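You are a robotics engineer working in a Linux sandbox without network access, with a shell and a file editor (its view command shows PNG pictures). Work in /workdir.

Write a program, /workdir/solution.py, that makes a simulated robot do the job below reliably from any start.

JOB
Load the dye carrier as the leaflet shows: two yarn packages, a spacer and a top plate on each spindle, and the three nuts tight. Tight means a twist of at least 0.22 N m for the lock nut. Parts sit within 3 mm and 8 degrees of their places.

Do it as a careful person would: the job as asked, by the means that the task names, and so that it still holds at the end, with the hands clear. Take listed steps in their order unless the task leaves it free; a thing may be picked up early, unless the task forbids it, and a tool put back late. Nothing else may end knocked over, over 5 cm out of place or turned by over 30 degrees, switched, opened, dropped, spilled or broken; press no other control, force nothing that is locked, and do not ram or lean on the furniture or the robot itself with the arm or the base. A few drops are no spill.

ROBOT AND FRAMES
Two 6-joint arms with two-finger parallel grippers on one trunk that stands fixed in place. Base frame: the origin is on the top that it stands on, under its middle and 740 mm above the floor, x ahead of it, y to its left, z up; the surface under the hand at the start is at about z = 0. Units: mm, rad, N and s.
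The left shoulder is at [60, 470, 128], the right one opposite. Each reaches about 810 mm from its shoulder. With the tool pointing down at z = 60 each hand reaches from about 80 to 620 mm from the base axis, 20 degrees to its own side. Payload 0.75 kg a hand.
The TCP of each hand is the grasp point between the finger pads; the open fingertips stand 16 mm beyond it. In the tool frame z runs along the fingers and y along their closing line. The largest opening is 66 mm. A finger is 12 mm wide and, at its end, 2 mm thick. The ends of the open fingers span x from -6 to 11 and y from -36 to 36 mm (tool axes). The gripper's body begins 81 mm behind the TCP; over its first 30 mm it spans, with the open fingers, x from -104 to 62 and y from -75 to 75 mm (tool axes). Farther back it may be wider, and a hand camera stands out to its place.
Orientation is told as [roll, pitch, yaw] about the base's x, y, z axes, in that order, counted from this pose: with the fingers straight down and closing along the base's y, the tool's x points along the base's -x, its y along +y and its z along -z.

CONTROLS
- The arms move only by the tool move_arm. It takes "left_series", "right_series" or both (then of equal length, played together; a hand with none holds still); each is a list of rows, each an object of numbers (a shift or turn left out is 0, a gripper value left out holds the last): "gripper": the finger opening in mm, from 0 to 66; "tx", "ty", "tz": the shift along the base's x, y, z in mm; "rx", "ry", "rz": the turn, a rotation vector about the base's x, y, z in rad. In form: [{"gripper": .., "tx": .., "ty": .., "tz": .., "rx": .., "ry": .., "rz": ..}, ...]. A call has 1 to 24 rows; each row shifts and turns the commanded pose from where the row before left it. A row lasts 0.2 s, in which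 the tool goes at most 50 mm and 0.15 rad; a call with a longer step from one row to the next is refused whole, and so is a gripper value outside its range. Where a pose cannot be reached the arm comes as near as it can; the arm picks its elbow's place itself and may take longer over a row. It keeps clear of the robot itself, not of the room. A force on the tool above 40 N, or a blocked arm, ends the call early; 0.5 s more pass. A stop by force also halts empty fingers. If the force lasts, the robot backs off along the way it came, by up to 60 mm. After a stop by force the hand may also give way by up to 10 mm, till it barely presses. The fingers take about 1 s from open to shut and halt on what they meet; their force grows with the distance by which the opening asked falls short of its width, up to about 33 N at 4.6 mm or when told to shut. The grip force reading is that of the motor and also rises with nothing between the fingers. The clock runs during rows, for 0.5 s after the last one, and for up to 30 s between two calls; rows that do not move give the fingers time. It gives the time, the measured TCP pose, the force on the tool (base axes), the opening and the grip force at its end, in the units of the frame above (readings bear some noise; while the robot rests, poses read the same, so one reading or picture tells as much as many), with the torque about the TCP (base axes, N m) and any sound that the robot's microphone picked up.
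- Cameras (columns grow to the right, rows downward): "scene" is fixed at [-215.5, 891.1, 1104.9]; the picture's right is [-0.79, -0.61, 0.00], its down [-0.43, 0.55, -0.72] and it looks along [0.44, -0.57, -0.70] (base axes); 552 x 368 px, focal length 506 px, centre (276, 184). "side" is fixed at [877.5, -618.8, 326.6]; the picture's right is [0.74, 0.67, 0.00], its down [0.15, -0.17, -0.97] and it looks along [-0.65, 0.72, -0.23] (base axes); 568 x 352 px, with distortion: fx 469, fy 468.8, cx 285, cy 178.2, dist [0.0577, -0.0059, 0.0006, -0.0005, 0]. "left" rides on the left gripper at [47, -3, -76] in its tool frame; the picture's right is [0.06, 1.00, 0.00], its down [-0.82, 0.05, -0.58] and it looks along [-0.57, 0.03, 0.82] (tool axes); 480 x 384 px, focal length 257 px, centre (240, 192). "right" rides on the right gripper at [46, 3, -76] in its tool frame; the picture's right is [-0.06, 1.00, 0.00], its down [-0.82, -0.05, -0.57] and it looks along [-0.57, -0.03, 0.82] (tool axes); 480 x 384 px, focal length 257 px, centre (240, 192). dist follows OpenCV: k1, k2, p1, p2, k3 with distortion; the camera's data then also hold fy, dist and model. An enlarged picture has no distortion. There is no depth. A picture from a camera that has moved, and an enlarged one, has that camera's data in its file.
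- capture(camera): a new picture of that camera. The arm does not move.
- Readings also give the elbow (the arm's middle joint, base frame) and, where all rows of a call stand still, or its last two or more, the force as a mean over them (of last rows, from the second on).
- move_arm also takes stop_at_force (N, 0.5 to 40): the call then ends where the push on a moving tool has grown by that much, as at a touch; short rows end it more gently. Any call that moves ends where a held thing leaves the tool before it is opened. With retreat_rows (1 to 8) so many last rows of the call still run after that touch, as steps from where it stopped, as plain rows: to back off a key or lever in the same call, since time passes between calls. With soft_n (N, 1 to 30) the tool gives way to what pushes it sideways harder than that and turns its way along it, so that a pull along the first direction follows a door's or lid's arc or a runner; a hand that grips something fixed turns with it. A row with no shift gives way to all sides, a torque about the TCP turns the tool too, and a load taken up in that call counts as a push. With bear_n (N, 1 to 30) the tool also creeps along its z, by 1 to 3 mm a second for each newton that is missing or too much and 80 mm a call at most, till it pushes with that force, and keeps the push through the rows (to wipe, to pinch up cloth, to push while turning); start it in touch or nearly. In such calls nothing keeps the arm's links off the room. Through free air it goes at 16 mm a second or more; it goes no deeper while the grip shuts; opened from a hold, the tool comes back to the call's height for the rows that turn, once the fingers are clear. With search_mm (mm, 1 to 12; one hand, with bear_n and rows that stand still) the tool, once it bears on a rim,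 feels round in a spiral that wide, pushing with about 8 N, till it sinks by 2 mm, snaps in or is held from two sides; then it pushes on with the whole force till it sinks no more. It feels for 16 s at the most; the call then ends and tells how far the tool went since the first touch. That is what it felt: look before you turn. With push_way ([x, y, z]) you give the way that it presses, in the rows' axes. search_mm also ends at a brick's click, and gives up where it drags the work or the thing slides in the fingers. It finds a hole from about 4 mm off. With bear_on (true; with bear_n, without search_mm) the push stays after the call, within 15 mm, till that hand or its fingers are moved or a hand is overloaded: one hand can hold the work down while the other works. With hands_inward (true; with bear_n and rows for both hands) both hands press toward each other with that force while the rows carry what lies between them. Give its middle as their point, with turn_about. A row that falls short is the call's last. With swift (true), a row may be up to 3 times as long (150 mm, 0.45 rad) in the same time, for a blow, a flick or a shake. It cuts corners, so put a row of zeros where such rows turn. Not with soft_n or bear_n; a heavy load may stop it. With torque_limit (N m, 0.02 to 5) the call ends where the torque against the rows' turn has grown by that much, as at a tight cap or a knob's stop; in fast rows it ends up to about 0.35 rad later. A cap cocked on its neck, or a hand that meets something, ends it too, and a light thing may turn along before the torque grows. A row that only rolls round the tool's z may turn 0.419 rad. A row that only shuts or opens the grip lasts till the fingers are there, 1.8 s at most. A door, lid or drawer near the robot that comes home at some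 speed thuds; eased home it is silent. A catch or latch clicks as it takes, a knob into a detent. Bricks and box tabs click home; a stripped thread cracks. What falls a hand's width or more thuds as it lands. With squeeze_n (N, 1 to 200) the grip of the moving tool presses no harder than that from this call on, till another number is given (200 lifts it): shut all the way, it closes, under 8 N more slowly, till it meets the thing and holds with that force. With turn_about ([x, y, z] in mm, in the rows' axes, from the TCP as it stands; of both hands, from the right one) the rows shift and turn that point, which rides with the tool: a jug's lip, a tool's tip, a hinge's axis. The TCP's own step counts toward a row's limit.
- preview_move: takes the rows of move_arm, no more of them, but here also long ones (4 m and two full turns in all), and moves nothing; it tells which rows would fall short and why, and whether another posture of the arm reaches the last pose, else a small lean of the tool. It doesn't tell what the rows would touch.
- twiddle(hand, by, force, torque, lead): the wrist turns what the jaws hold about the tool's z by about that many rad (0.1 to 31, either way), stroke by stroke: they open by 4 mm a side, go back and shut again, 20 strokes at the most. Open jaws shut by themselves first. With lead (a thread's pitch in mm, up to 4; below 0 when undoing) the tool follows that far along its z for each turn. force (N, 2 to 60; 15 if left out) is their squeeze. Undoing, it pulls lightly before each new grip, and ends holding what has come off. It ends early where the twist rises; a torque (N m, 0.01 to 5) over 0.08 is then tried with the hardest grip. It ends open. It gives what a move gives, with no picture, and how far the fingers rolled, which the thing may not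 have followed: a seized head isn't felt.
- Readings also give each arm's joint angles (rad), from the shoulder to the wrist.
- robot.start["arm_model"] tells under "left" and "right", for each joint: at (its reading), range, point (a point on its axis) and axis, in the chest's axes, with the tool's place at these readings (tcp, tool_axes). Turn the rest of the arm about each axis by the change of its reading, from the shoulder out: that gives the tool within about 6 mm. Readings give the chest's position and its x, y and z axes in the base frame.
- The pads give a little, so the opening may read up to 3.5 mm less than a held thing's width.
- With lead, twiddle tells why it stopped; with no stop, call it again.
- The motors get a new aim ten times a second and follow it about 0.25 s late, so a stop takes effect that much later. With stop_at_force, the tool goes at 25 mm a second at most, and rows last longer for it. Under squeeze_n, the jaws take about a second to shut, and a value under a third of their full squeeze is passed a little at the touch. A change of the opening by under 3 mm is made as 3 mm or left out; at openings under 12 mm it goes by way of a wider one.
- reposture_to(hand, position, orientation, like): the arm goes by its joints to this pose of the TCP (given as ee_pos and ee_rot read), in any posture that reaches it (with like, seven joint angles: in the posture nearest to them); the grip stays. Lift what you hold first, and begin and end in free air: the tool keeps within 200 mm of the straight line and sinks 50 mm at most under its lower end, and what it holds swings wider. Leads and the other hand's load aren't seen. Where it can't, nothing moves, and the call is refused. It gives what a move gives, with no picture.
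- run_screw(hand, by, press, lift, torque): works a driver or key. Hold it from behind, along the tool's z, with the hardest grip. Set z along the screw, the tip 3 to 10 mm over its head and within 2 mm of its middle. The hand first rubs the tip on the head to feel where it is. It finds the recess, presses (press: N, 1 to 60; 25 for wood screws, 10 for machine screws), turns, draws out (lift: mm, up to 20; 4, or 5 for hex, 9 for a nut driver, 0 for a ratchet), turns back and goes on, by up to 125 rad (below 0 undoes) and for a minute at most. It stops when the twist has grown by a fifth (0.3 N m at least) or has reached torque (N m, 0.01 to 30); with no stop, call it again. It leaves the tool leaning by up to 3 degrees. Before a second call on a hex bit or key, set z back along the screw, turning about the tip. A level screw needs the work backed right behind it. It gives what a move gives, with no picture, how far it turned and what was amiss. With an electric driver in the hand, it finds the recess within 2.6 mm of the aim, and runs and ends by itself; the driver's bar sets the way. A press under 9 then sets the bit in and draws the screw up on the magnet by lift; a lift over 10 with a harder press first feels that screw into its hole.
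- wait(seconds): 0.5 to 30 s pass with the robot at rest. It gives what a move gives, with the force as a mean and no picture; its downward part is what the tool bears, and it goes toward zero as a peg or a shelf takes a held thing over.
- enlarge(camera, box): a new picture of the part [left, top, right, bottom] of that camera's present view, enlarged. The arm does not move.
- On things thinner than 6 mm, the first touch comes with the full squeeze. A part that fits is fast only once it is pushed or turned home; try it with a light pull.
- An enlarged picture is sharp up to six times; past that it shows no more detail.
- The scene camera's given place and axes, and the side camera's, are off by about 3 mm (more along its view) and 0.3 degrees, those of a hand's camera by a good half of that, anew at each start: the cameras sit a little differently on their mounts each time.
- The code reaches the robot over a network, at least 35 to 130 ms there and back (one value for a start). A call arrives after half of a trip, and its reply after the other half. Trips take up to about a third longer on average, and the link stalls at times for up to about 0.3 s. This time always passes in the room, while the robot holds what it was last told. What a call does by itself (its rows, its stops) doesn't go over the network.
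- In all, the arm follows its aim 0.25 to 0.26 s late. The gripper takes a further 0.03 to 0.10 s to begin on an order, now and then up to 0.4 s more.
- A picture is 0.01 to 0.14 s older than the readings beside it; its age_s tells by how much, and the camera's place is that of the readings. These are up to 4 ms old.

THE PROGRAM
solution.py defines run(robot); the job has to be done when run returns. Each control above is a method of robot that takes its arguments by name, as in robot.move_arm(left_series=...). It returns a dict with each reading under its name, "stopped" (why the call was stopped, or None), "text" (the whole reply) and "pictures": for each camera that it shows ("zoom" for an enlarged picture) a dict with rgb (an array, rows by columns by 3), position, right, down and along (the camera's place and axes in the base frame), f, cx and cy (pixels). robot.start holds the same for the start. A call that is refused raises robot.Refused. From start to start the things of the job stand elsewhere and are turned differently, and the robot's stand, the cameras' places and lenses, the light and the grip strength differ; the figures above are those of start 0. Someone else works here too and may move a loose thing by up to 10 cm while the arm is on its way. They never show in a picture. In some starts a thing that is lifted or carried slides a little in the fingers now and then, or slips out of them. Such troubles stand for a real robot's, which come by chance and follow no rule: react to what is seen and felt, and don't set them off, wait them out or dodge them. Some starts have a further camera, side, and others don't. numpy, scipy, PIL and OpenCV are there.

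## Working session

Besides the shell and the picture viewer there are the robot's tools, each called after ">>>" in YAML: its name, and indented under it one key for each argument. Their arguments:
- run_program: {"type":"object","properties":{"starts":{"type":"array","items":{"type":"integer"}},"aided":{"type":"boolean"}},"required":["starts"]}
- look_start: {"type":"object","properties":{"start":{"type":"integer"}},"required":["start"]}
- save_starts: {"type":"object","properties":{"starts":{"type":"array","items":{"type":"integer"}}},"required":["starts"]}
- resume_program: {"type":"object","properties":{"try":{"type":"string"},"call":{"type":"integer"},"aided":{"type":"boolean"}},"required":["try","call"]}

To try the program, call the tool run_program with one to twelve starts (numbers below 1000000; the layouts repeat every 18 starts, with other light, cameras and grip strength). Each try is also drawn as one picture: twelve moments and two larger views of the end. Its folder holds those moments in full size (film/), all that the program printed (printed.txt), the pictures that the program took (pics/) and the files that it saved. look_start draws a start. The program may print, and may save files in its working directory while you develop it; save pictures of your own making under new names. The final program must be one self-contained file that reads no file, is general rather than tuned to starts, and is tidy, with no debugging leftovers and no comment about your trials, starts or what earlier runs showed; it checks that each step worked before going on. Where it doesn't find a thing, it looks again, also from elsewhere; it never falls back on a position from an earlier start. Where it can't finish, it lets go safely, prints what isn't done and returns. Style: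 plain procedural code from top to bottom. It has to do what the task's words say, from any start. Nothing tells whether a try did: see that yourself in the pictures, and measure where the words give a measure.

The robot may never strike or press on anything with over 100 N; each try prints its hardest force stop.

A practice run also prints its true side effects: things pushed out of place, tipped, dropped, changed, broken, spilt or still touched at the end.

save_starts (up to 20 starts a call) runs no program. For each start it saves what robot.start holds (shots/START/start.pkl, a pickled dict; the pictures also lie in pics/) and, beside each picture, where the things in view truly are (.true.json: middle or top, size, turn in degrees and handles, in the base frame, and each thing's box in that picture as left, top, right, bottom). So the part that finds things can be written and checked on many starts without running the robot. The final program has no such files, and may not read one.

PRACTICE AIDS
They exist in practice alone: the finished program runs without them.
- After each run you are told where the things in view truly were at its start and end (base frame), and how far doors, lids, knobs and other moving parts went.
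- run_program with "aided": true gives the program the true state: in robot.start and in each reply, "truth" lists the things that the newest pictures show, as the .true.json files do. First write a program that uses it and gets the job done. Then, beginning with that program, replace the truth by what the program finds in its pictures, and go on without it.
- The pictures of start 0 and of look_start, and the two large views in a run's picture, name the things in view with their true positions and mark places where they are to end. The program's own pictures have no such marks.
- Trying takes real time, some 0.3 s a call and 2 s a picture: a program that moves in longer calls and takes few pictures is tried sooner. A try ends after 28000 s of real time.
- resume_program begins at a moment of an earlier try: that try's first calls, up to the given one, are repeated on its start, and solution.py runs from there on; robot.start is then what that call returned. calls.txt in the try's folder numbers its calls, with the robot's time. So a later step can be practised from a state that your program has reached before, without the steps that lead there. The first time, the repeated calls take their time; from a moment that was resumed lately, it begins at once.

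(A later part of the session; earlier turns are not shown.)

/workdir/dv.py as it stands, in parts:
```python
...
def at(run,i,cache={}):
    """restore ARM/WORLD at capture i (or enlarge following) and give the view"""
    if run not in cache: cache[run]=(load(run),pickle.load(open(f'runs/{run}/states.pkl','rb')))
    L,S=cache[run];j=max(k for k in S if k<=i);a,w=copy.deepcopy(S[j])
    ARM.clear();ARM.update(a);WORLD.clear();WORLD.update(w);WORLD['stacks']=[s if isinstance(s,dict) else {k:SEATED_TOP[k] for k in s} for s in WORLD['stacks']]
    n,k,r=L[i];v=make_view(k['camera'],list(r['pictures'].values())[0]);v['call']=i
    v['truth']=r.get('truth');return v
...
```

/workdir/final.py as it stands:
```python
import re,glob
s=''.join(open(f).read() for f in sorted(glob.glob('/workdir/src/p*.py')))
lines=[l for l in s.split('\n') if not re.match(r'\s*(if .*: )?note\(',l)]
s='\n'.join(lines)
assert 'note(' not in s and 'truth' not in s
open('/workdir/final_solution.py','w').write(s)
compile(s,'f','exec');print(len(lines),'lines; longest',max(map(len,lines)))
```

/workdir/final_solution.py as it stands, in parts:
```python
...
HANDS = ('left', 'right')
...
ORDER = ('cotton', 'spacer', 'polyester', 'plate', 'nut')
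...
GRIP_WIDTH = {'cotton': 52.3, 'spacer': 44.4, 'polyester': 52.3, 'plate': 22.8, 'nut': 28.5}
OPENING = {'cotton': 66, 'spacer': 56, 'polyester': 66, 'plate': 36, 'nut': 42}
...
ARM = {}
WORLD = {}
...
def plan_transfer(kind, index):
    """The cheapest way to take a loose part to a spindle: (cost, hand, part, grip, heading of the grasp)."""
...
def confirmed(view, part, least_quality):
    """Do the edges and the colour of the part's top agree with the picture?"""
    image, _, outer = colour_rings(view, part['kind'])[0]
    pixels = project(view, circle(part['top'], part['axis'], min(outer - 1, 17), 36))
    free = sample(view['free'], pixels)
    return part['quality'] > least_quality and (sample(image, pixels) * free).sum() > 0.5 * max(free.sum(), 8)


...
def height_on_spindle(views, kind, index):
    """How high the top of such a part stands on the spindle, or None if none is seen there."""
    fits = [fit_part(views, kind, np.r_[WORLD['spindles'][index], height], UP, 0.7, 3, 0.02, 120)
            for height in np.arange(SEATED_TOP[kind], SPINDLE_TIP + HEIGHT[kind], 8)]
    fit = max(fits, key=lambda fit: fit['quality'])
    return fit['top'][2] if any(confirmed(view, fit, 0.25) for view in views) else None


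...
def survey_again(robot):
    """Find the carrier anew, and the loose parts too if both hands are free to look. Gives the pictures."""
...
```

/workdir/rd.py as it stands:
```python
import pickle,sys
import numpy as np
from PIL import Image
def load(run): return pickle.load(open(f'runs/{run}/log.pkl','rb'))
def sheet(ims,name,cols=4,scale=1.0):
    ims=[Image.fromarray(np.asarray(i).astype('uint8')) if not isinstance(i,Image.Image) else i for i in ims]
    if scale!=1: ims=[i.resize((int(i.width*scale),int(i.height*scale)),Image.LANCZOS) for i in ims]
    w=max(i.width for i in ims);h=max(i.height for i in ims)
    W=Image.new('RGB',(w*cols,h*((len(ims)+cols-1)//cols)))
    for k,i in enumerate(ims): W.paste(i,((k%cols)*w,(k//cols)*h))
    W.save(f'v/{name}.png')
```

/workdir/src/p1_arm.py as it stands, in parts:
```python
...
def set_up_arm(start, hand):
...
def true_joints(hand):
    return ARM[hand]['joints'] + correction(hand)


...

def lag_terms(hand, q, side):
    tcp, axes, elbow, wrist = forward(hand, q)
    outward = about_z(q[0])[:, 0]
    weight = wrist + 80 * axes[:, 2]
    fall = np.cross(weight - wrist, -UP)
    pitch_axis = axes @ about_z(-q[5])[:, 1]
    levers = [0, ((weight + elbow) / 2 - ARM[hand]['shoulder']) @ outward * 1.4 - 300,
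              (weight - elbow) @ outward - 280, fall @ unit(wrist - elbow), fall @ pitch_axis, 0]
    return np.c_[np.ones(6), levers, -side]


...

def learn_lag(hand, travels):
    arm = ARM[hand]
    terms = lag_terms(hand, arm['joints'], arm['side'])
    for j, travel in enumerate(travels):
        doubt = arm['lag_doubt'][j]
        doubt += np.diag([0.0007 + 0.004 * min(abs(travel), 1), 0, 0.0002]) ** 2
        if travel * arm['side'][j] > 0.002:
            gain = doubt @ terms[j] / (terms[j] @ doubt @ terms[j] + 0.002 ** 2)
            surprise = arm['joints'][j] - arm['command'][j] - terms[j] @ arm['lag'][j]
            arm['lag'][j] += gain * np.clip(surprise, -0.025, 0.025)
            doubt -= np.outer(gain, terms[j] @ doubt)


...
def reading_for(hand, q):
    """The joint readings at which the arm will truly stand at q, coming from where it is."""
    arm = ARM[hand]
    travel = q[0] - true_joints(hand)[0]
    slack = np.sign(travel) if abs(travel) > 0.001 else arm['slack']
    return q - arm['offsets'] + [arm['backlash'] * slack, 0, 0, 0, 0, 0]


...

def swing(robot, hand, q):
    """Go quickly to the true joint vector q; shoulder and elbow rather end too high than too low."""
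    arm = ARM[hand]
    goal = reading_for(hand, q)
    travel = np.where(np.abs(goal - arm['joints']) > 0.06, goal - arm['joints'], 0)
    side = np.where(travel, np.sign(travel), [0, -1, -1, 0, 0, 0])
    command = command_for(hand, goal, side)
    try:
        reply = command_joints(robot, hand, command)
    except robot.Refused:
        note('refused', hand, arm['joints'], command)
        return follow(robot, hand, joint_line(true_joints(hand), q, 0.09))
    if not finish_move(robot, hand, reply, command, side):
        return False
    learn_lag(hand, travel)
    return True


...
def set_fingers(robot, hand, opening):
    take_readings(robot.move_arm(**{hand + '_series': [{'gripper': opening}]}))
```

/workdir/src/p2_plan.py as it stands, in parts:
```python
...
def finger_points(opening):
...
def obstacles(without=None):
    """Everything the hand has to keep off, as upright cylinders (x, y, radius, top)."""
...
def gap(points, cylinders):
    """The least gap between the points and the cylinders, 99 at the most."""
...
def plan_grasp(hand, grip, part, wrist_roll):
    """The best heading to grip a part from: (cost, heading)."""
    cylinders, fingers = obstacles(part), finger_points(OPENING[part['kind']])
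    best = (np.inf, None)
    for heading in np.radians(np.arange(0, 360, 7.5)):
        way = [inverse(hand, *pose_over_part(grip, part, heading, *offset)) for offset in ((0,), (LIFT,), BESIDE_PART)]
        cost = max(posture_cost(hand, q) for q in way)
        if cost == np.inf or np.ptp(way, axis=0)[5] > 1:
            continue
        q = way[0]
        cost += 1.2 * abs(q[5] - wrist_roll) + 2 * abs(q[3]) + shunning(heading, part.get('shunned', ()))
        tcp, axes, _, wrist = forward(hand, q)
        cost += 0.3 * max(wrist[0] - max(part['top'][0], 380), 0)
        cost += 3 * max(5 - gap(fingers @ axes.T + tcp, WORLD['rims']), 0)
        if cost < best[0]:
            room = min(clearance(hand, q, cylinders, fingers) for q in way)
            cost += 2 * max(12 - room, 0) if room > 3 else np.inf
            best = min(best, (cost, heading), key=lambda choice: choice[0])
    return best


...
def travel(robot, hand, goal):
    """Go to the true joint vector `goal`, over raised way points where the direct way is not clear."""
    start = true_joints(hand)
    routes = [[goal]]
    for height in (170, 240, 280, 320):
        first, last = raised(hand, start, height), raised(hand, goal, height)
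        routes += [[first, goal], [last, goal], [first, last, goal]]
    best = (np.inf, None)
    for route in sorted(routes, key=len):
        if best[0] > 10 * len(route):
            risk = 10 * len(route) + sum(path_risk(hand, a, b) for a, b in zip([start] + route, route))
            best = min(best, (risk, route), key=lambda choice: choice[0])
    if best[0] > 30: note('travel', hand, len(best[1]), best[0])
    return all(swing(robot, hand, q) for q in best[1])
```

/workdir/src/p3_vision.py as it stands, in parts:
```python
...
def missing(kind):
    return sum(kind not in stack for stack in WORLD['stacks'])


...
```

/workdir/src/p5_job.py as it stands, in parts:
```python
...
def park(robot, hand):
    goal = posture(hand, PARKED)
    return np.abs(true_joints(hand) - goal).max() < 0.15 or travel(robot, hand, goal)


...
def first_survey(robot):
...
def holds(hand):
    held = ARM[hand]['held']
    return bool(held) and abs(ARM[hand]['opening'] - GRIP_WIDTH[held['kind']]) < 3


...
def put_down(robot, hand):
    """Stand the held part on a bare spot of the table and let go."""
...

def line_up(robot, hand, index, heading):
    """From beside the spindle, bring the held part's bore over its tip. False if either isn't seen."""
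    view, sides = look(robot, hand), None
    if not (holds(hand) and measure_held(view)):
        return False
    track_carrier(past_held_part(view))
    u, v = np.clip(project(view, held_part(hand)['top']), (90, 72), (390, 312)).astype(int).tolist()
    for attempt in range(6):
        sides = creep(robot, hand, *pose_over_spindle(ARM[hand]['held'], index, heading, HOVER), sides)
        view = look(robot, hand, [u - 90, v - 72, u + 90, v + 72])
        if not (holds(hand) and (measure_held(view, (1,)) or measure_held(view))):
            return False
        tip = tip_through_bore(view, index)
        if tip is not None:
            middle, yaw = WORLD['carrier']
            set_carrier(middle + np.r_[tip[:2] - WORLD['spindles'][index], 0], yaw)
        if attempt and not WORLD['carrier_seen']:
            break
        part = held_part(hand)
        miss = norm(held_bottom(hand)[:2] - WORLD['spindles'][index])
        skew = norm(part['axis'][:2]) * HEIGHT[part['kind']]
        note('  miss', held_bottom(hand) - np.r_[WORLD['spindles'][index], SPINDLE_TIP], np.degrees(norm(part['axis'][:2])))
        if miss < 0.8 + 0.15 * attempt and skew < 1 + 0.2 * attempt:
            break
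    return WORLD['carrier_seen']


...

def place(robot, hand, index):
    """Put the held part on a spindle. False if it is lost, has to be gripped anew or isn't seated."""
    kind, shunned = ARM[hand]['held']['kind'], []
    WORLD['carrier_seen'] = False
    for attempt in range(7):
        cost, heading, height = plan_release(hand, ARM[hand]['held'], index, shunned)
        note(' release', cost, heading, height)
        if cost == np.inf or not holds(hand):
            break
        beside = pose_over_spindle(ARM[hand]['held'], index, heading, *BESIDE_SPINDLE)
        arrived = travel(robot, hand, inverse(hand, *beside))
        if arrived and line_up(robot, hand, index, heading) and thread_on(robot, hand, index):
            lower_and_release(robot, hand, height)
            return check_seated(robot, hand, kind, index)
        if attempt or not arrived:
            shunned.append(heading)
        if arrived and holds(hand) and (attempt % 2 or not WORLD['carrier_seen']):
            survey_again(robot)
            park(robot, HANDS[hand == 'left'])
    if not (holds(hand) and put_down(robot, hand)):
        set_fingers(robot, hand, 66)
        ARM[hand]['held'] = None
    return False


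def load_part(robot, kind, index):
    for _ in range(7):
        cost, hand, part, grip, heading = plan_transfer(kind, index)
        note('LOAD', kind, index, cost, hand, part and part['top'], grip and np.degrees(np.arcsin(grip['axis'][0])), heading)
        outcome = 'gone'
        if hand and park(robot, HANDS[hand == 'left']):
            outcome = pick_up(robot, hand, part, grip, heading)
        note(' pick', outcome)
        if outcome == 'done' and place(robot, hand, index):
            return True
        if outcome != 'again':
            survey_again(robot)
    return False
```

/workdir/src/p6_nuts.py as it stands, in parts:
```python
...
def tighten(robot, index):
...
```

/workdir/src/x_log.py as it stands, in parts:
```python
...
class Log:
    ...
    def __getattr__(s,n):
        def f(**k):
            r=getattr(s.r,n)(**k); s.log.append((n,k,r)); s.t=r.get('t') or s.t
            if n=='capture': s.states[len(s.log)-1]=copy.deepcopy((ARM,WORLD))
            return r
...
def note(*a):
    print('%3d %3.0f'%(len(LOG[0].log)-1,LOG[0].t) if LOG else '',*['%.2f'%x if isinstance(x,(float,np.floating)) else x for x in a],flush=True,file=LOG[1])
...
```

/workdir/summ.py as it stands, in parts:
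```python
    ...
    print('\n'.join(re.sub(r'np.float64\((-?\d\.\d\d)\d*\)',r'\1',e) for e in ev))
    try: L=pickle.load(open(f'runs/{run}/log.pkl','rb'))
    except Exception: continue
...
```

```bash
cd /workdir; cp -r src src_v5; cat src/p7_run.py; cat build.sh; python3 - <<'E'
import ast,re,collections
s=open('final_solution.py').read(); t=ast.parse(s)
top=[n.name for n in t.body if isinstance(n,ast.FunctionDef)]+[x.id for n in t.body if isinstance(n,ast.Assign) for x in n.targets]
uses=collections.Counter(n.id for n in ast.walk(t) if isinstance(n,ast.Name) and isinstance(n.ctx,ast.Load))
print('unused top',[n for n in top if not uses[n]])
keys=collections.Counter(n.value for n in ast.walk(t) if isinstance(n,ast.Constant) and isinstance(n.value,str) and len(n.value)<20)
print('rare keys',{k:v for k,v in keys.items() if v<=2})
for f in t.body:
    if isinstance(f,ast.FunctionDef):
        st={n.id for n in ast.walk(f) if isinstance(n,ast.Name) and isinstance(n.ctx,ast.Store)}|{a.arg for n in ast.walk(f) if isinstance(n,ast.arguments) for a in n.args}
        ld={n.id for n in ast.walk(f) if isinstance(n,ast.Name) and isinstance(n.ctx,ast.Load)}
        if st-ld-{'_'}: print(f.name,'unused',st-ld-{'_'})
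        if st&set(top): print(f.name,'shadows',st&set(top))
E
grep -n "jitter\|\['force'\]" src/*.py | cut -c1-170
```

```text
# ---------------------------------------------------------------- the job

def do_job(robot):
    """Gives what is left undone, or None."""
    if not first_survey(robot):
        return 'the carrier and its parts were not found'
    for kind in ORDER:
        for index in range(3):
            if not load_part(robot, kind, index):
                return f'{missing(kind)} {kind} and all that comes after it'
    loose = [index for index in range(3) if not tighten(robot, index)]
    return f'{len(loose)} of the nuts could not be tightened' if loose else None


def run(robot):
    WORLD.update(stacks=[{}, {}, {}], loose=[], clutter=[], bare=[], rims=np.zeros((0, 4)),
                 spindles=None, carrier_seen=False, surveys=0, twists=[0, 0, 0])
    for hand in HANDS:
        set_up_arm(robot.start, hand)
    undone = do_job(robot)
    for hand in HANDS:
        park(robot, hand)
    if undone:
        print('Not done:', undone)
    else:
        print('The carrier is loaded. The nuts are tight at {:.2f}, {:.2f} and {:.2f} N m.'.format(*WORLD['twists']))
#!/bin/bash
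# dev build: all parts + logging (+ extra files)
cd /workdir/src; cat p*.py "$@" x_log.py > ../solution.py; cd ..; python3 -c "import solution"
unused top ['run']
rare keys {'right': 2, 'lag_doubt': 2, 'jitter': 2, 'edges': 2, 'tool': 2, 'in_sight': 2, 'rims': 2, 'clutter': 2, 'bare': 2, 'surveys': 2, 'done': 2, 'arm_model': 1, 'chest position': 2, 'torque': 2, 'force': 1, 'out of reach': 1, 'zoom': 1, 'tilt': 2, 'Not done:': 1, 'point': 1, '_gripper_width': 2, 'stopped': 1, 'text': 1, 'pictures': 2, 'shunned': 2, 'twists': 2, 'at': 1, '_ft_torque': 1, '_ft_force': 1, 'tx': 1, 'ty': 1, 'tz': 1, 'rx': 2, 'ry': 2, ' ': 1, 'range': 1, '_joint angles': 2, 'position': 1, 'cx': 1, 'cy': 1, 'tcp': 1, 'xyz': 1, 'down': 1, 'along': 1}
lag_terms unused {'tcp'}
learn_lag shadows {'travel'}
reading_for shadows {'travel'}
swing shadows {'travel'}
obstacles shadows {'place'}
plan_release shadows {'place'}
edge_match shadows {'place'}
fit_shape shadows {'place'}
sight_carrier_marks shadows {'place'}
load_part unused {'cost'}
turning_pose shadows {'swing'}
plan_turning shadows {'swing'}
stroke shadows {'swing'}
runs_freely shadows {'swing'}
pull_tight shadows {'swing'}
src/p1_arm.py:173:        arm['force'] = np.array(reply[hand + '_ft_force'])
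src/p3_vision.py:11:    view = {'hand': hand, 'joints': arm['joints'].copy(), 'slack': arm['slack'], 'jitter': np.zeros(6),
src/p3_vision.py:29:    q = view['joints'] + view['jitter'] + arm['offsets'] - [arm['backlash'] * view['slack'], 0, 0, 0, 0, 0]
src/p5_job.py:175:    note('  entry', held_bottom(hand) - aim, ARM[hand]['force'])
src/p5_job.py:189:        note('  low', tool_pose(hand)[0] - tcp + way_down * UP, ARM[hand]['force'], ARM[hand]['opening'])
src/p6_nuts.py:111:    note('  stroke', swing, nut_offset(plan), twist(hand), ARM[hand]['force'], ARM[hand]['opening'])
src/p6_nuts.py:181:    note('  twists', np.array(twists), arm['force'], arm['opening'], nut_offset(plan))
src/x_aided.py:38:        print(' down',dz,err(hand,p-dz*UP),t['centre'],t['tilt'],ARM[hand]['force'],r['stopped'],carrier(robot))
```

```bash
cd /workdir; python3 - <<'E'
import re
def sub(f,a,b,n=1):
    p='src/'+f; s=open(p).read(); assert s.count(a)>=1 and (n==0 or s.count(a)==n),(f,a,s.count(a)); open(p,'w').write(s.replace(a,b))
sub('p1_arm.py',"        arm['force'] = np.array(reply[hand + '_ft_force'])\n","")
sub('x_log.py',"            if n=='capture'","            for h in ARM:\n                if h+'_ft_force' in r: ARM[h]['force']=np.array(r[h+'_ft_force'])\n            if n=='capture'")
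sub('p3_vision.py'," 'jitter': np.zeros(6),","")
sub('p3_vision.py'," + view['jitter']","")
sub('p1_arm.py',"def lag_terms(hand, q, side):\n    tcp, axes","def lag_terms(hand, q, side):\n    _, axes")
sub('p1_arm.py',"def learn_lag(hand, travels):","def learn_lag(hand, changes):")
sub('p1_arm.py',"for j, travel in enumerate(travels):","for j, change in enumerate(changes):")
sub('p1_arm.py',"min(abs(travel), 1)","min(abs(change), 1)")
sub('p1_arm.py',"if travel * arm['side'][j]","if change * arm['side'][j]")
sub('p1_arm.py',"    travel = q[0] - true_joints(hand)[0]\n    slack = np.sign(travel) if abs(travel) > 0.001","    change = q[0] - true_joints(hand)[0]\n    slack = np.sign(change) if abs(change) > 0.001")
sub('p1_arm.py',"    travel = np.where(","    change = np.where(")
sub('p1_arm.py',"np.where(travel, np.sign(travel),","np.where(change, np.sign(change),")
sub('p1_arm.py',"learn_lag(hand, travel)","learn_lag(hand, change)")
sub('p1_arm.py',"def swing(robot","def move_joints(robot")
sub('p2_plan.py',"all(swing(robot","all(move_joints(robot")
sub('p2_plan.py',"""    cylinders, fingers = obstacles(part), finger_points(OPENING[part['kind']])
""","""    cylinders, fingers = obstacles(part), finger_points(OPENING[part['kind']])
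    closing = np.vstack([fingers, finger_points(GRIP_WIDTH[part['kind']])])
""")
sub('p2_plan.py',"3 * max(5 - gap(fingers @ axes.T + tcp, WORLD['rims']), 0)","4 * max(4 - gap(closing @ axes.T + tcp, WORLD['rims']), 0)")
sub('p5_job.py',"def place(robot","def set_on_spindle(robot")
sub('p5_job.py',"and place(robot","and set_on_spindle(robot")
sub('p5_job.py',"    for _ in range(7):\n","    for _ in range(10):\n")
sub('p5_job.py',"""    if not (holds(hand) and put_down(robot, hand)):
        set_fingers(robot, hand, 66)
        ARM[hand]['held'] = None
    return False
""","""    empty_hand(robot, hand)
    return False
""")
sub('p5_job.py',"def line_up(robot","""def empty_hand(robot, hand):
    if not (holds(hand) and put_down(robot, hand)):
        set_fingers(robot, hand, 66)
        ARM[hand]['held'] = None


def line_up(robot""")
open('src/p7_run.py','w').write('''

# ---------------------------------------------------------------- the job

def do_job(robot):
    """Load the parts in the leaflet's order, then tighten the nuts. Stops at a part that can't be loaded."""
    if not first_survey(robot):
        return
    for kind in ORDER:
        for index in range(3):
            if not load_part(robot, kind, index):
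                return
    for index in range(3):
        WORLD['tight'][index] = tighten(robot, index)


def report():
    undone = [f'{missing(kind)} x {kind} not loaded' for kind in ORDER if missing(kind)]
    if not all(WORLD['tight']):
        undone.append(f"{WORLD['tight'].count(False)} x nut not tightened")
    if undone:
        print('Not done:', ', '.join(undone))
    else:
        print('The carrier is loaded. The nuts are tight at {:.2f}, {:.2f} and {:.2f} N m.'.format(*WORLD['twists']))


def run(robot):
    WORLD.update(stacks=[{}, {}, {}], loose=[], clutter=[], bare=[], rims=np.zeros((0, 4)), spindles=None,
                 carrier_seen=False, surveys=0, twists=[0, 0, 0], tight=[False, False, False])
    for hand in HANDS:
        set_up_arm(robot.start, hand)
    try:
        do_job(robot)
    except robot.Refused as refusal:
        print('The robot refused a move:', refusal)
        for hand in HANDS:
            empty_hand(robot, hand)
    for hand in HANDS:
        park(robot, hand)
    report()
''')
E
grep -n "cost, hand, part, grip, heading = plan_transfer" -A3 src/p5_job.py; head -3 src/p2_plan.py src/p3_vision.py src/p4_measure.py src/p5_job.py src/p6_nuts.py | cut -c1-100; sed -n '/^def put_down/,/^def line_up/p' src/p5_job.py | tail -12
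```

```text
243:        cost, hand, part, grip, heading = plan_transfer(kind, index)
244-        note('LOAD', kind, index, cost, hand, part and part['top'], grip and np.degrees(np.arcsin(grip['axis'][0])), heading)
245-        outcome = 'gone'
246-        if hand and park(robot, HANDS[hand == 'left']):
==> src/p2_plan.py <==
# ---------------------------------------------------------------- clearance and choice of poses

LIFT = 85

==> src/p3_vision.py <==
# ---------------------------------------------------------------- pictures

BLURS = (8.0, 4.0, 2.0, 1.0)

==> src/p4_measure.py <==


# ---------------------------------------------------------------- keeping track of things

==> src/p5_job.py <==


# ---------------------------------------------------------------- looking round

==> src/p6_nuts.py <==


# ---------------------------------------------------------------- tightening the nuts
                    WORLD['loose'].append({'kind': kind, 'top': np.r_[spot, HEIGHT[kind]], 'axis': UP})
                    return True
    return False


def empty_hand(robot, hand):
    if not (holds(hand) and put_down(robot, hand)):
        set_fingers(robot, hand, 66)
        ARM[hand]['held'] = None


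def line_up(robot, hand, index, heading):
```

```bash
cd /workdir; grep -n "height_on_spindle" -B2 -A8 src/p4_measure.py src/p5_job.py | cut -c1-170
```

```text
src/p4_measure.py-153-
src/p4_measure.py-154-
src/p4_measure.py:155:def height_on_spindle(views, kind, index):
src/p4_measure.py-156-    """How high the top of such a part stands on the spindle, or None if none is seen there."""
src/p4_measure.py-157-    fits = [fit_part(views, kind, np.r_[WORLD['spindles'][index], height], UP, 0.7, 3, 0.02, 120)
src/p4_measure.py-158-            for height in np.arange(SEATED_TOP[kind], SPINDLE_TIP + HEIGHT[kind], 8)]
src/p4_measure.py-159-    fit = max(fits, key=lambda fit: fit['quality'])
src/p4_measure.py-160-    return fit['top'][2] if any(confirmed(view, fit, 0.25) for view in views) else None
--
src/p5_job.py-208-    del WORLD['stacks'][index][kind]
src/p5_job.py-209-    views = survey_again(robot)
src/p5_job.py:210:    height = height_on_spindle(views, kind, index)
src/p5_job.py-211-    note('  on spindle', height)
src/p5_job.py-212-    if height is None:
src/p5_job.py-213-        return False
src/p5_job.py-214-    WORLD['stacks'][index][kind] = SEATED_TOP[kind]
src/p5_job.py-215-    return True
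src/p5_job.py-216-
src/p5_job.py-217-
src/p5_job.py-218-def set_on_spindle(robot, hand, index):
```

```bash
cd /workdir; python3 - <<'E'
def sub(f,a,b,n=1):
    p='src/'+f; s=open(p).read(); assert s.count(a)==n,(f,a,s.count(a)); open(p,'w').write(s.replace(a,b))
sub('p4_measure.py','''def height_on_spindle(views, kind, index):
    """How high the top of such a part stands on the spindle, or None if none is seen there."""''','''def seen_on_spindle(views, kind, index):
    """Do the pictures show such a part on the spindle?"""''')
sub('p4_measure.py',"    return fit['top'][2] if any(confirmed(view, fit, 0.25) for view in views) else None","    note('  on spindle', fit['top'][2], fit['quality'])\n    return any(confirmed(view, fit, 0.25) for view in views)")
sub('p5_job.py','''    views = survey_again(robot)
    height = height_on_spindle(views, kind, index)
    note('  on spindle', height)
    if height is None:
''','''    if not seen_on_spindle(survey_again(robot), kind, index):
''')
sub('p5_job.py',"cost, hand, part, grip, heading = plan_transfer","_, hand, part, grip, heading = plan_transfer")
sub('p5_job.py',"note('LOAD', kind, index, cost,","note('LOAD', kind, index, _,")
for f in ('p2_plan.py','p3_vision.py'):
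    s=open('src/'+f).read(); open('src/'+f,'w').write('\n\n'+s)
E
python3 final.py; cat > replay.py <<'E'
import sys,json,pickle,numpy as np,time
run=sys.argv[1]; old=len(sys.argv)>2
L=pickle.load(open(f'runs/{run}/log.pkl','rb'))
s=open('final_solution.py').read()
if old:
    a="4 * max(4 - gap(closing @"; assert a in s
    s=s.replace(a,"3 * max(5 - gap(fingers @")
g={}; exec(compile(s,'final','exec'),g)
def flat(x):
    if isinstance(x,dict): return [z for k in sorted(x) for z in [k]+flat(x[k])]
    if isinstance(x,(list,tuple)): return [z for y in x for z in flat(y)]
    return [x]
class R:
    class Refused(Exception): pass
    start=L[0][2]; i=0; worst=0
    def __getattr__(s,n):
        def f(**k):
            R.i+=1; m,kk,r=L[R.i]; a,b=flat(k),flat(kk)
            if m!=n or len(a)!=len(b): print('DIVERGES',R.i,n,m,len(a),len(b)); sys.exit()
            d=max([abs(x-y) for x,y in zip(a,b) if not isinstance(x,str)],default=0); R.worst=max(R.worst,d)
            if d>1.5: print('DIFFERS',R.i,n,d); sys.exit()
            return r
        return f
g['run'](R()); print(run,'calls',R.i,'of',len(L)-1,'worst',R.worst,'cpu',time.process_time())
E
export PYTHONPATH=$PYTHONPATH:/workdir OMP_NUM_THREADS=1 OPENBLAS_NUM_THREADS=1; (timeout 560 python3 replay.py 024_start86 old > /tmp/r1.txt 2>&1 &  timeout 560 python3 replay.py 024_start80 old > /tmp/r2.txt 2>&1; wait); cat /tmp/r1.txt /tmp/r2.txt
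```

```text
1612 lines; longest 120
DIVERGES 166 reposture_to move_arm 18 289
DIVERGES 387 reposture_to move_arm 18 289
```

```bash
cd /workdir; python3 - <<'E'
s=open('replay.py').read()
s=s.replace("            R.i+=1;","            if n=='reposture_to' and L[R.i+1][0]!=n: print('refused at',R.i); raise R.Refused()\n            R.i+=1;")
open('replay.py','w').write(s)
E
export PYTHONPATH=$PYTHONPATH:/workdir OMP_NUM_THREADS=1 OPENBLAS_NUM_THREADS=1; (timeout 570 python3 replay.py 024_start86 old > /tmp/r1.txt 2>&1 &  timeout 570 python3 replay.py 024_start80 old > /tmp/r2.txt 2>&1; wait); cat /tmp/r1.txt /tmp/r2.txt
```

```text
refused at 165
refused at 397
The carrier is loaded. The nuts are tight at 0.40, 0.34 and 0.41 N m.
024_start86 calls 982 of 982 worst 0 cpu 304.235400981
refused at 386
The carrier is loaded. The nuts are tight at 0.35, 0.35 and 0.32 N m.
024_start80 calls 942 of 942 worst 0 cpu 396.544061813
```

```bash
cd /workdir; export PYTHONPATH=$PYTHONPATH:/workdir OMP_NUM_THREADS=1 OPENBLAS_NUM_THREADS=1; cat > t_rim2.py <<'E'
from dv import *
import re
for run in ('024_start86','024_start80','024_start72','024_start75','024_start89'):
    for l in open(f'runs/{run}/notes.txt'):
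        w=l.split()
        if ' LOAD ' in l and w[3]=='nut':
            i,kind,index=int(w[0]),w[3],int(w[4])
            try: at(run,i)
            except Exception as e: continue
            if index and 'nut' not in WORLD['stacks'][index-1]: WORLD['stacks'][index-1]['nut']=184
            if not index: WORLD['stacks'][2]['plate']=159
            c,h,p,g,hd=plan_transfer(kind,index)
            print(run,l.strip()[:80],'-> %.1f'%c,h,p['top'],'%.2f'%hd)
E
timeout 500 python3 t_rim2.py; python3 final.py; cp final_solution.py solution.py; grep -n -i -E "note|truth|debug|pickle|open\(|trial|start [0-9]" solution.py; tail -45 solution.py
```

```text
024_start86 448 700 LOAD nut 0 4.19 right [ 304.7  -256.77   21.38] 30.00 1.57 -> 4.2 right [ 304.7  -256.77   21.38] 1.57
024_start86 480 747 LOAD nut 1 4.50 right [ 222.52 -431.66   15.72] 30.00 3.67 -> 4.5 right [ 222.52 -431.66   15.72] 3.67
024_start86 519 805 LOAD nut 2 6.72 right [ 243.12 -203.64   17.44] 30.00 1.57 -> 11.6 right [ 243.12 -203.64   17.44] 3.27
024_start86 538 836 LOAD nut 2 16.86 right [ 247.4  -202.56    9.54] 30.00 4.06 -> 33.0 right [ 242.39 -202.18   10.76] 3.93
024_start80 434 679 LOAD nut 0 4.22 right [ 184.35 -316.07   20.13] 30.00 3.40 -> 4.2 right [ 183.23 -165.7    21.24] 2.88
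024_start80 466 723 LOAD nut 1 4.47 right [ 183.23 -165.7    21.24] 30.00 2.62 -> 4.2 right [ 183.23 -165.7    21.24] 2.88
024_start80 499 769 LOAD nut 2 5.44 right [ 141.19 -254.95   14.69] 30.00 3.14 -> 4.3 right [ 141.19 -254.95   14.69] 3.14
024_start72 474 742 LOAD nut 0 6.27 right [ 251.19 -229.62   21.07] 33.00 4.06 -> 6.3 right [ 251.19 -229.62   21.07] 4.06
024_start72 523 830 LOAD nut 1 4.35 right [ 193.9  -143.     15.41] 30.00 3.14 -> 4.4 right [ 193.9  -143.     15.41] 3.14
024_start72 641 1034 LOAD nut 2 4.15 right [ 174.86 -285.05   15.53] 30.00 4.06 -> 4.2 right [ 174.86 -285.05   15.53] 4.06
024_start75 409 614 LOAD nut 0 5.30 right [ 253.59 -210.82   20.75] 30.00 4.19 -> 5.2 right [ 253.59 -210.82   20.75] 4.19
024_start75 439 662 LOAD nut 1 6.29 right [ 183.39 -384.58   15.19] 30.00 4.06 -> 6.4 right [ 253.06 -130.89   21.1 ] 3.40
024_start75 537 834 LOAD nut 2 3.88 right [ 253.06 -130.89   21.1 ] 30.00 1.83 -> 3.9 right [ 253.06 -130.89   21.1 ] 1.83
024_start89 438 698 LOAD nut 0 4.15 right [ 286.34 -187.74   20.28] 30.00 2.62 -> 4.2 right [ 286.34 -187.74   20.28] 2.62
024_start89 468 739 LOAD nut 1 4.17 right [ 219.23 -330.62   14.61] 30.00 3.80 -> 4.2 right [ 219.23 -330.62   14.61] 3.80
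024_start89 518 812 LOAD nut 2 5.17 right [ 329.9  -340.36   20.73] 30.00 4.32 -> 5.2 right [ 329.9  -340.36   20.73] 4.32
1612 lines; longest 120
221:    """Note the arm's new command and tell whether the move ran to its end.
1000:    """Note where the cloth lies, where the trays' rims run and which spots of the table are bare."""
                return True
            if measure_nut(look(robot, plan['hand']), index):
                continue
        survey_again(robot)
    return False


# ---------------------------------------------------------------- the job

def do_job(robot):
    """Load the parts in the leaflet's order, then tighten the nuts. Stops at a part that can't be loaded."""
    if not first_survey(robot):
        return
    for kind in ORDER:
        for index in range(3):
            if not load_part(robot, kind, index):
                return
    for index in range(3):
        WORLD['tight'][index] = tighten(robot, index)


def report():
    undone = [f'{missing(kind)} x {kind} not loaded' for kind in ORDER if missing(kind)]
    if not all(WORLD['tight']):
        undone.append(f"{WORLD['tight'].count(False)} x nut not tightened")
    if undone:
        print('Not done:', ', '.join(undone))
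    else:
        print('The carrier is loaded. The nuts are tight at {:.2f}, {:.2f} and {:.2f} N m.'.format(*WORLD['twists']))


def run(robot):
    WORLD.update(stacks=[{}, {}, {}], loose=[], clutter=[], bare=[], rims=np.zeros((0, 4)), spindles=None,
                 carrier_seen=False, surveys=0, twists=[0, 0, 0], tight=[False, False, False])
    for hand in HANDS:
        set_up_arm(robot.start, hand)
    try:
        do_job(robot)
    except robot.Refused as refusal:
        print('The robot refused a move:', refusal)
        for hand in HANDS:
            empty_hand(robot, hand)
    for hand in HANDS:
        park(robot, hand)
    report()
```

>>> run_program:
  starts: [118,227,1013,2025]

```text
start 118: the program ran to its end; ended at 1363 s after 954 calls; force stops 0; side effects: none; picture: runs/026_start118/film.png
truly, at the start (base frame, mm): dye carrier middle [325.0, 45.0, 90.0], turned -90.0 degrees; cotton package middle [320.0, 293.0, 35.0], turned -152.0 degrees; spacer middle [335.0, -130.0, 10.0], turned -90.0 degrees; polyester package middle [275.0, 383.0, 27.0], turned -90.0 degrees; top plate middle [417.0, -130.0, 12.0], turned -90.0 degrees; cotton package middle [184.0, 351.0, 32.0], turned -57.0 degrees; spacer middle [335.0, -210.0, 10.0], turned -90.0 degrees; polyester package middle [428.0, 303.0, 27.0], turned 95.0 degrees; top plate middle [417.0, -210.0, 12.0], turned -90.0 degrees; cotton package middle [395.0, 217.0, 35.0], turned -90.0 degrees; spacer middle [335.0, -290.0, 10.0], turned -90.0 degrees; polyester package middle [247.0, 195.0, 28.0], turned 169.0 degrees; top plate middle [417.0, -290.0, 12.0], turned -90.0 degrees; lock nut middle [264.0, -243.0, 13.0], turned 52.0 degrees; lock nut middle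 [194.0, -212.0, 10.0], turned 118.0 degrees; lock nut middle [130.0, -337.0, 8.0], turned 173.0 degrees
truly, at the end (base frame, mm): dye carrier middle [325.0, 45.0, 90.0], turned -90.0 degrees; cotton package middle [296.0, -5.0, 62.0], turned 135.0 degrees; spacer middle [382.0, 45.0, 97.0], turned -108.0 degrees; polyester package middle [296.0, 95.0, 124.0], turned -102.0 degrees; top plate middle [383.0, 45.0, 153.0], turned -54.0 degrees; cotton package middle [296.0, 95.0, 62.0], turned 78.0 degrees; spacer middle [296.0, 95.0, 97.0], turned -34.0 degrees; polyester package middle [383.0, 46.0, 124.0], turned 102.0 degrees; top plate middle [296.0, 95.0, 153.0], turned 76.0 degrees; cotton package middle [383.0, 45.0, 62.0], turned -73.0 degrees; spacer middle [296.0, -5.0, 97.0], turned 86.0 degrees; polyester package middle [296.0, -6.0, 124.0], turned -82.0 degrees; top plate middle [296.0, -6.0, 153.0], turned 69.0 degrees; lock nut middle [383.0, 45.0, 167.0], turned -87.0 degrees; lock nut middle [296.0, -5.0, 167.0], turned -14.0 degrees; lock nut middle [296.0, 95.0, 167.0], turned -1.0 degrees
The carrier is loaded. The nuts are tight at 0.40, 0.37 and 0.38 N m.

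start 227: the program ran to its end; ended at 1775 s after 1285 calls; force stops 0; side effects: none; picture: runs/026_start227/film.png
truly, at the start (base frame, mm): dye carrier middle [314.0, 58.0, 90.0], turned -90.0 degrees; cotton package middle [429.0, 413.0, 36.0], turned -179.0 degrees; spacer middle [356.0, -123.0, 10.0], turned -91.0 degrees; polyester package middle [219.0, 412.0, 27.0], turned 97.0 degrees; top plate middle [438.0, -124.0, 12.0], turned -91.0 degrees; cotton package middle [172.0, 322.0, 32.0], turned -161.0 degrees; spacer middle [355.0, -203.0, 10.0], turned -91.0 degrees; polyester package middle [430.0, 328.0, 28.0], turned 120.0 degrees; top plate middle [437.0, -204.0, 12.0], turned -91.0 degrees; cotton package middle [349.0, 242.0, 35.0], turned -78.0 degrees; spacer middle [354.0, -283.0, 10.0], turned -91.0 degrees; polyester package middle [315.0, 342.0, 27.0], turned 94.0 degrees; top plate middle [436.0, -284.0, 12.0], turned -91.0 degrees; lock nut middle [288.0, -268.0, 13.0], turned -103.0 degrees; lock nut middle [192.0, -193.0, 8.0], turned -179.0 degrees; lock nut middle [212.0, -321.0, 10.0], turned -102.0 degrees
truly, at the end (base frame, mm): dye carrier middle [312.0, 59.0, 90.0], turned -91.0 degrees; cotton package middle [285.0, 110.0, 62.0], turned 94.0 degrees; spacer middle [371.0, 58.0, 97.0], turned -87.0 degrees; polyester package middle [284.0, 110.0, 124.0], turned -112.0 degrees; top plate middle [371.0, 58.0, 153.0], turned -101.0 degrees; cotton package middle [283.0, 8.0, 62.0], turned -12.0 degrees; spacer middle [285.0, 110.0, 97.0], turned -45.0 degrees; polyester package middle [283.0, 10.0, 124.0], turned -38.0 degrees; top plate middle [283.0, 9.0, 153.0], turned 59.0 degrees; cotton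 package middle [370.0, 58.0, 62.0], turned -71.0 degrees; spacer middle [282.0, 9.0, 97.0], turned 75.0 degrees; polyester package middle [370.0, 58.0, 124.0], turned 91.0 degrees; top plate middle [284.0, 109.0, 153.0], turned 75.0 degrees; lock nut middle [370.0, 58.0, 167.0], turned 101.0 degrees; lock nut middle [284.0, 109.0, 167.0], turned 28.0 degrees; lock nut middle [283.0, 9.0, 167.0], turned 67.0 degrees
The carrier is loaded. The nuts are tight at 0.37, 0.38 and 0.39 N m.

start 1013: the program ran to its end; ended at 1546 s after 927 calls; force stops 1, the hardest at 40 N; side effects: none; picture: runs/026_start1013/film.png
truly, at the start (base frame, mm): dye carrier middle [412.0, -5.0, 90.0], turned -100.0 degrees; cotton package middle [410.0, 372.0, 36.0], turned -37.0 degrees; spacer middle [385.0, -180.0, 10.0], turned -90.0 degrees; polyester package middle [236.0, 387.0, 24.0], turned 133.0 degrees; top plate middle [467.0, -180.0, 12.0], turned -90.0 degrees; cotton package middle [237.0, 274.0, 32.0], turned 32.0 degrees; spacer middle [385.0, -260.0, 10.0], turned -90.0 degrees; polyester package middle [450.0, 267.0, 27.0], turned -92.0 degrees; top plate middle [467.0, -260.0, 12.0], turned -90.0 degrees; cotton package middle [406.0, 197.0, 35.0], turned 83.0 degrees; spacer middle [354.0, -354.0, 10.0], turned 127.0 degrees; polyester package middle [486.0, 179.0, 27.0], turned -2.0 degrees; top plate middle [467.0, -340.0, 12.0], turned -90.0 degrees; lock nut middle [243.0, -256.0, 10.0], turned -149.0 degrees; lock nut middle [326.0, -163.0, 13.0], turned -11.0 degrees; lock nut middle [196.0, -399.0, 8.0], turned -141.0 degrees
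truly, at the end (base frame, mm): dye carrier middle [419.0, -3.0, 90.0], turned -102.0 degrees; cotton package middle [380.0, -47.0, 62.0], turned -45.0 degrees; spacer middle [476.0, -16.0, 97.0], turned -96.0 degrees; polyester package middle [476.0, -16.0, 124.0], turned -102.0 degrees; top plate middle [475.0, -16.0, 153.0], turned -56.0 degrees; cotton package middle [476.0, -15.0, 62.0], turned 177.0 degrees; spacer middle [401.0, 52.0, 97.0], turned -32.0 degrees; polyester package middle [380.0, -47.0, 124.0], turned -97.0 degrees; top plate middle [401.0, 51.0, 153.0], turned -33.0 degrees; cotton package middle [401.0, 52.0, 62.0], turned 52.0 degrees; spacer middle [379.0, -46.0, 97.0], turned -98.0 degrees; polyester package middle [401.0, 52.0, 124.0], turned -58.0 degrees; top plate middle [380.0, -47.0, 153.0], turned -22.0 degrees; lock nut middle [380.0, -46.0, 167.0], turned -124.0 degrees; lock nut middle [476.0, -16.0, 167.0], turned 38.0 degrees; lock nut middle [401.0, 52.0, 167.0], turned 42.0 degrees
The carrier is loaded. The nuts are tight at 0.37, 0.37 and 0.39 N m.

start 2025: the program ran to its end; ended at 1725 s after 1014 calls; force stops 0; side effects: none; picture: runs/026_start2025/film.png
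truly, at the start (base frame, mm): dye carrier middle [409.0, 0.0, 90.0], turned -81.0 degrees; cotton package middle [480.0, 367.0, 35.0], turned 42.0 degrees; spacer middle [385.0, -180.0, 10.0], turned -90.0 degrees; polyester package middle [268.0, 365.0, 28.0], turned -58.0 degrees; top plate middle [467.0, -180.0, 12.0], turned -90.0 degrees; cotton package middle [323.0, 271.0, 35.0], turned -88.0 degrees; spacer middle [385.0, -260.0, 10.0], turned -90.0 degrees; polyester package middle [443.0, 276.0, 27.0], turned -88.0 degrees; top plate middle [467.0, -260.0, 12.0], turned -90.0 degrees; cotton package middle [446.0, 193.0, 35.0], turned -88.0 degrees; spacer middle [354.0, -359.0, 10.0], turned -28.0 degrees; polyester package middle [387.0, 380.0, 28.0], turned -165.0 degrees; top plate middle [467.0, -340.0, 12.0], turned -90.0 degrees; lock nut middle [306.0, -157.0, 13.0], turned 62.0 degrees; lock nut middle [324.0, -238.0, 13.0], turned -138.0 degrees; lock nut middle [197.0, -300.0, 8.0], turned 29.0 degrees
truly, at the end (base frame, mm): dye carrier middle [412.0, 14.0, 90.0], turned -71.0 degrees; cotton package middle [369.0, 51.0, 62.0], turned -17.0 degrees; spacer middle [467.0, 33.0, 97.0], turned -99.0 degrees; polyester package middle [401.0, -43.0, 124.0], turned 109.0 degrees; top plate middle [467.0, 32.0, 153.0], turned -105.0 degrees; cotton package middle [401.0, -43.0, 62.0], turned 118.0 degrees; spacer middle [402.0, -43.0, 97.0], turned 40.0 degrees; polyester package middle [369.0, 52.0, 124.0], turned -144.0 degrees; top plate middle [368.0, 52.0, 153.0], turned 69.0 degrees; cotton package middle [467.0, 33.0, 62.0], turned -62.0 degrees; spacer middle [368.0, 52.0, 97.0], turned 156.0 degrees; polyester package middle [468.0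, 33.0, 124.0], turned -154.0 degrees; top plate middle [402.0, -44.0, 153.0], turned 65.0 degrees; lock nut middle [369.0, 52.0, 167.0], turned 9.0 degrees; lock nut middle [402.0, -43.0, 167.0], turned -180.0 degrees; lock nut middle [467.0, 33.0, 167.0], turned -174.0 degrees
The carrier is loaded. The nuts are tight at 0.36, 0.36 and 0.37 N m.
```

```bash
cd /workdir; cmp solution.py final_solution.py && echo same; ls runs/026_start1013; cat runs/026_start1013/printed.txt; grep -v -E '^[0-9]+ [0-9.]+ s [a-z_]+$' runs/026_start1013/calls.txt | head; head -5 runs/026_start1013/calls.txt; ls runs/026_start1013/pics | head -8; ls runs/026_start1013/pics | wc -l; cat runs/026_start1013/pics/$(ls runs/026_start1013/pics | grep json | sed -n 30p)
```

```text
same
calls.txt
film
film.png
pics
printed.txt
solution.py
The carrier is loaded. The nuts are tight at 0.37, 0.37 and 0.39 N m.
1 1.1 s wait
2 1.1 s capture
3 2.3 s wait
4 2.4 s capture
5 4.7 s reposture_to
000_left.json
000_left.png
000_right.json
000_right.png
000_scene.json
000_scene.png
000_side.json
000_side.png
440
{"position": [367.8, 194.3, 231.3], "right": [-0.1412, -0.9897, -0.0218], "down": [-0.9894, 0.1404, 0.0358], "along": [-0.0325, 0.0267, -0.9992], "f": 257.0, "cx": 240.0, "cy": 192.0, "age_s": 0.039}
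```

View /workdir/runs/026_start1013/film.png

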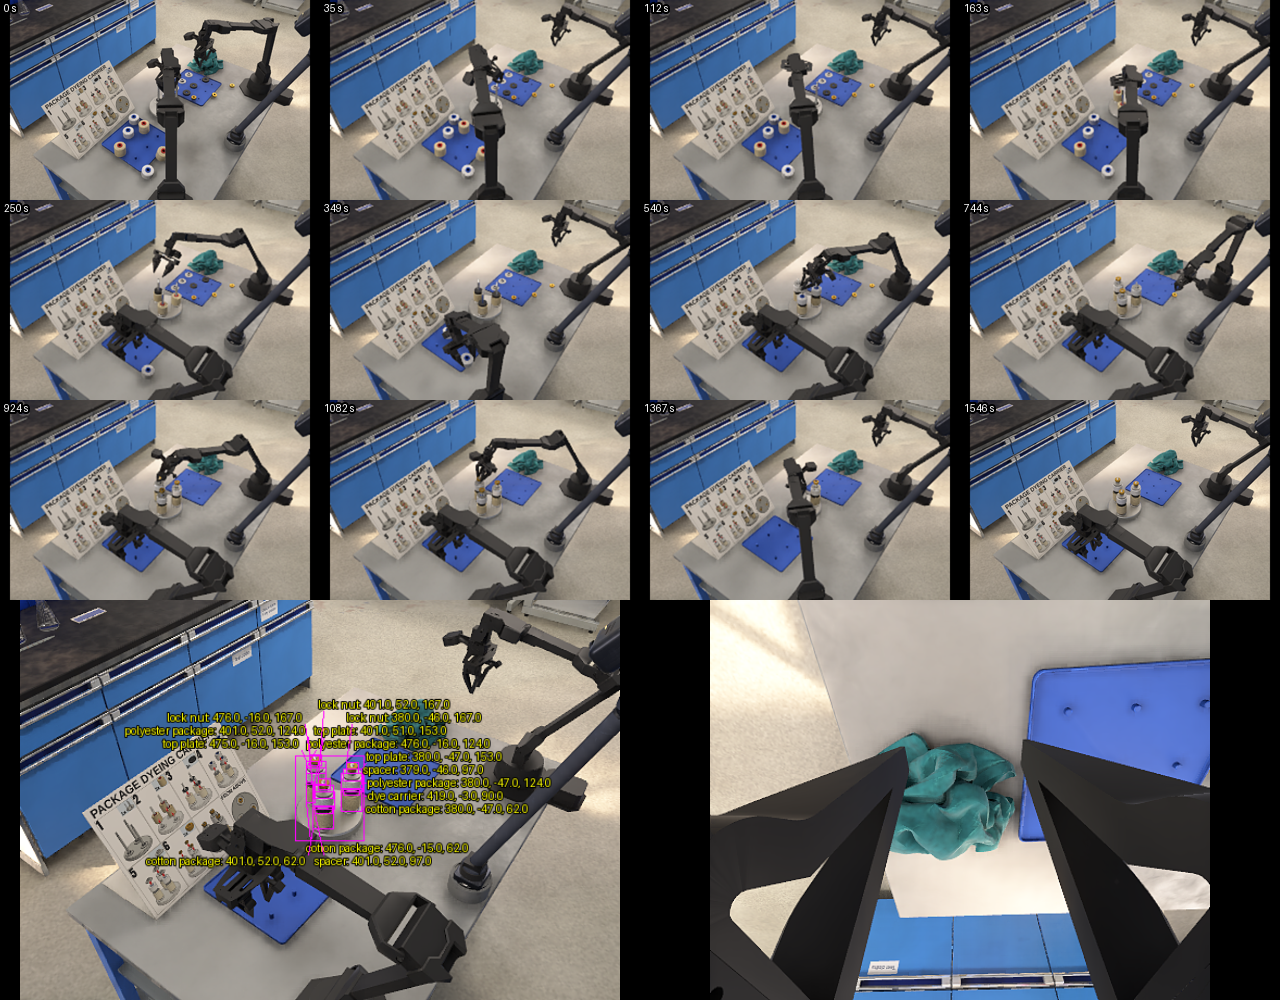

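```bash
cd /workdir; ls -la --time-style=full-iso runs/026_start1013/*.* runs/026_start227/*.* | cut -c30-120; ls -d runs/025* ; python3 - <<'E'
import json,glob
C=[l.split() for l in open('runs/026_start1013/calls.txt')]
C=[(int(c[0]),float(c[1]),c[3]) for c in C]
pics=sorted(f for f in glob.glob('runs/026_start1013/pics/*.json') if '000_' not in f)
caps=[c[0] for c in C if c[2] in('capture','enlarge')]
print(len(pics),len(caps))
for a,b,c in zip(C,C[1:],C[2:]):
    if c[2]=='reposture_to' and c[1]-b[1]<1.25:
        k=max(i for i,x in enumerate(caps) if x<c[0])
        print(b,round(b[1]-a[1],1),c,round(c[1]-b[1],1),'last cap',caps[k], pics[k][-16:] if len(pics)==len(caps) else '')
E
```

```text
773 1970-01-01 00:00:00.000000000 +0000 runs/026_start1013/calls.txt
063 1970-01-01 00:00:00.000000000 +0000 runs/026_start1013/film.png
 70 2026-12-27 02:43:19.968207181 +0000 runs/026_start1013/printed.txt
939 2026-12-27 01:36:49.800966506 +0000 runs/026_start1013/solution.py
843 1970-01-01 00:00:00.000000000 +0000 runs/026_start227/calls.txt
762 1970-01-01 00:00:00.000000000 +0000 runs/026_start227/film.png
 70 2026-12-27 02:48:00.220207181 +0000 runs/026_start227/printed.txt
939 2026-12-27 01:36:48.470332777 +0000 runs/026_start227/solution.py
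216 216
(85, 130.1, 'reposture_to') 6.4 (86, 131.2, 'reposture_to') 1.1 last cap 84 cs/099_left.json
(427, 596.5, 'reposture_to') 5.0 (428, 597.6, 'reposture_to') 1.1 last cap 426 s/470_right.json
(453, 627.2, 'move_arm') 1.2 (454, 628.4, 'reposture_to') 1.2 last cap 452 s/497_right.json
(454, 628.4, 'reposture_to') 1.2 (455, 629.5, 'reposture_to') 1.1 last cap 452 s/497_right.json
(538, 736.9, 'move_arm') 1.8 (539, 737.7, 'reposture_to') 0.8 last cap 533 s/581_right.json
(691, 1071.8, 'move_arm') 6.6 (692, 1072.6, 'reposture_to') 0.8 last cap 690 s/745_right.json
(807, 1379.7, 'move_arm') 3.6 (808, 1380.5, 'reposture_to') 0.8 last cap 806 cs/866_left.jsonls: cannot access 'runs/025*': No such file or directory
```

```bash
cd /workdir; export PYTHONPATH=$PYTHONPATH:/workdir; sed -n '522,556p' runs/026_start1013/calls.txt | tr '\n' ';'; echo; python3 - <<'E'
import json,glob
from PIL import Image
from rd import sheet
C=[l.split() for l in open('runs/026_start1013/calls.txt')]
C=[(int(c[0]),float(c[1]),c[3]) for c in C]
pics=sorted(f for f in glob.glob('runs/026_start1013/pics/*.json') if '000_' not in f)
caps=[c[0] for c in C if c[2] in('capture','enlarge')]
ims=[]
for c,p in zip(caps,pics):
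    if 526<=c<=556:
        j=json.load(open(p)); print(c,p[-16:],j['position'],j['along'],j['down']); ims.append(Image.open(p.replace('.json','.png')))
ims=ims[:5]+[Image.open(glob.glob('runs/026_start1013/film/07*')[0])]
sheet(ims,'s1013',cols=3)
E
```

```text
522 714.3 s move_arm;523 715.4 s wait;524 715.4 s capture;525 719.2 s reposture_to;526 722.6 s reposture_to;527 724.1 s reposture_to;528 725.2 s move_arm;529 726.3 s wait;530 726.4 s capture;531 728.2 s move_arm;532 729.2 s wait;533 729.3 s capture;534 731.7 s move_arm;535 732.7 s move_arm;536 734.1 s move_arm;537 735.1 s move_arm;538 736.9 s move_arm;539 737.7 s reposture_to;540 738.7 s move_arm;541 740.3 s move_arm;542 744.1 s reposture_to;543 745.0 s move_arm;544 746.1 s wait;545 746.2 s capture;546 747.8 s move_arm;547 748.9 s wait;548 749.0 s capture;549 751.2 s move_arm;550 752.2 s move_arm;551 753.7 s move_arm;552 755.4 s move_arm;553 757.4 s move_arm;554 758.5 s wait;555 758.5 s capture;556 760.6 s reposture_to;
530 s/578_right.json [280.6, -245.2, 207.8] [0.0964, -0.017, -0.9952] [0.982, 0.1644, 0.0924]
533 s/581_right.json [269.0, -245.7, 128.4] [-0.1121, -0.0657, -0.9915] [0.9799, 0.1589, -0.1213]
545 s/594_right.json [240.5, -253.8, 177.4] [-0.2971, 0.0296, -0.9544] [-0.9266, 0.2322, 0.2957]
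548 s/597_right.json [242.5, -266.2, 135.4] [-0.0936, 0.048, -0.9944] [-0.9625, 0.251, 0.1027]
555 s/604_right.json [241.6, -266.8, 199.2] [-0.0891, 0.0634, -0.994] [-0.9639, 0.2461, 0.1021]
```

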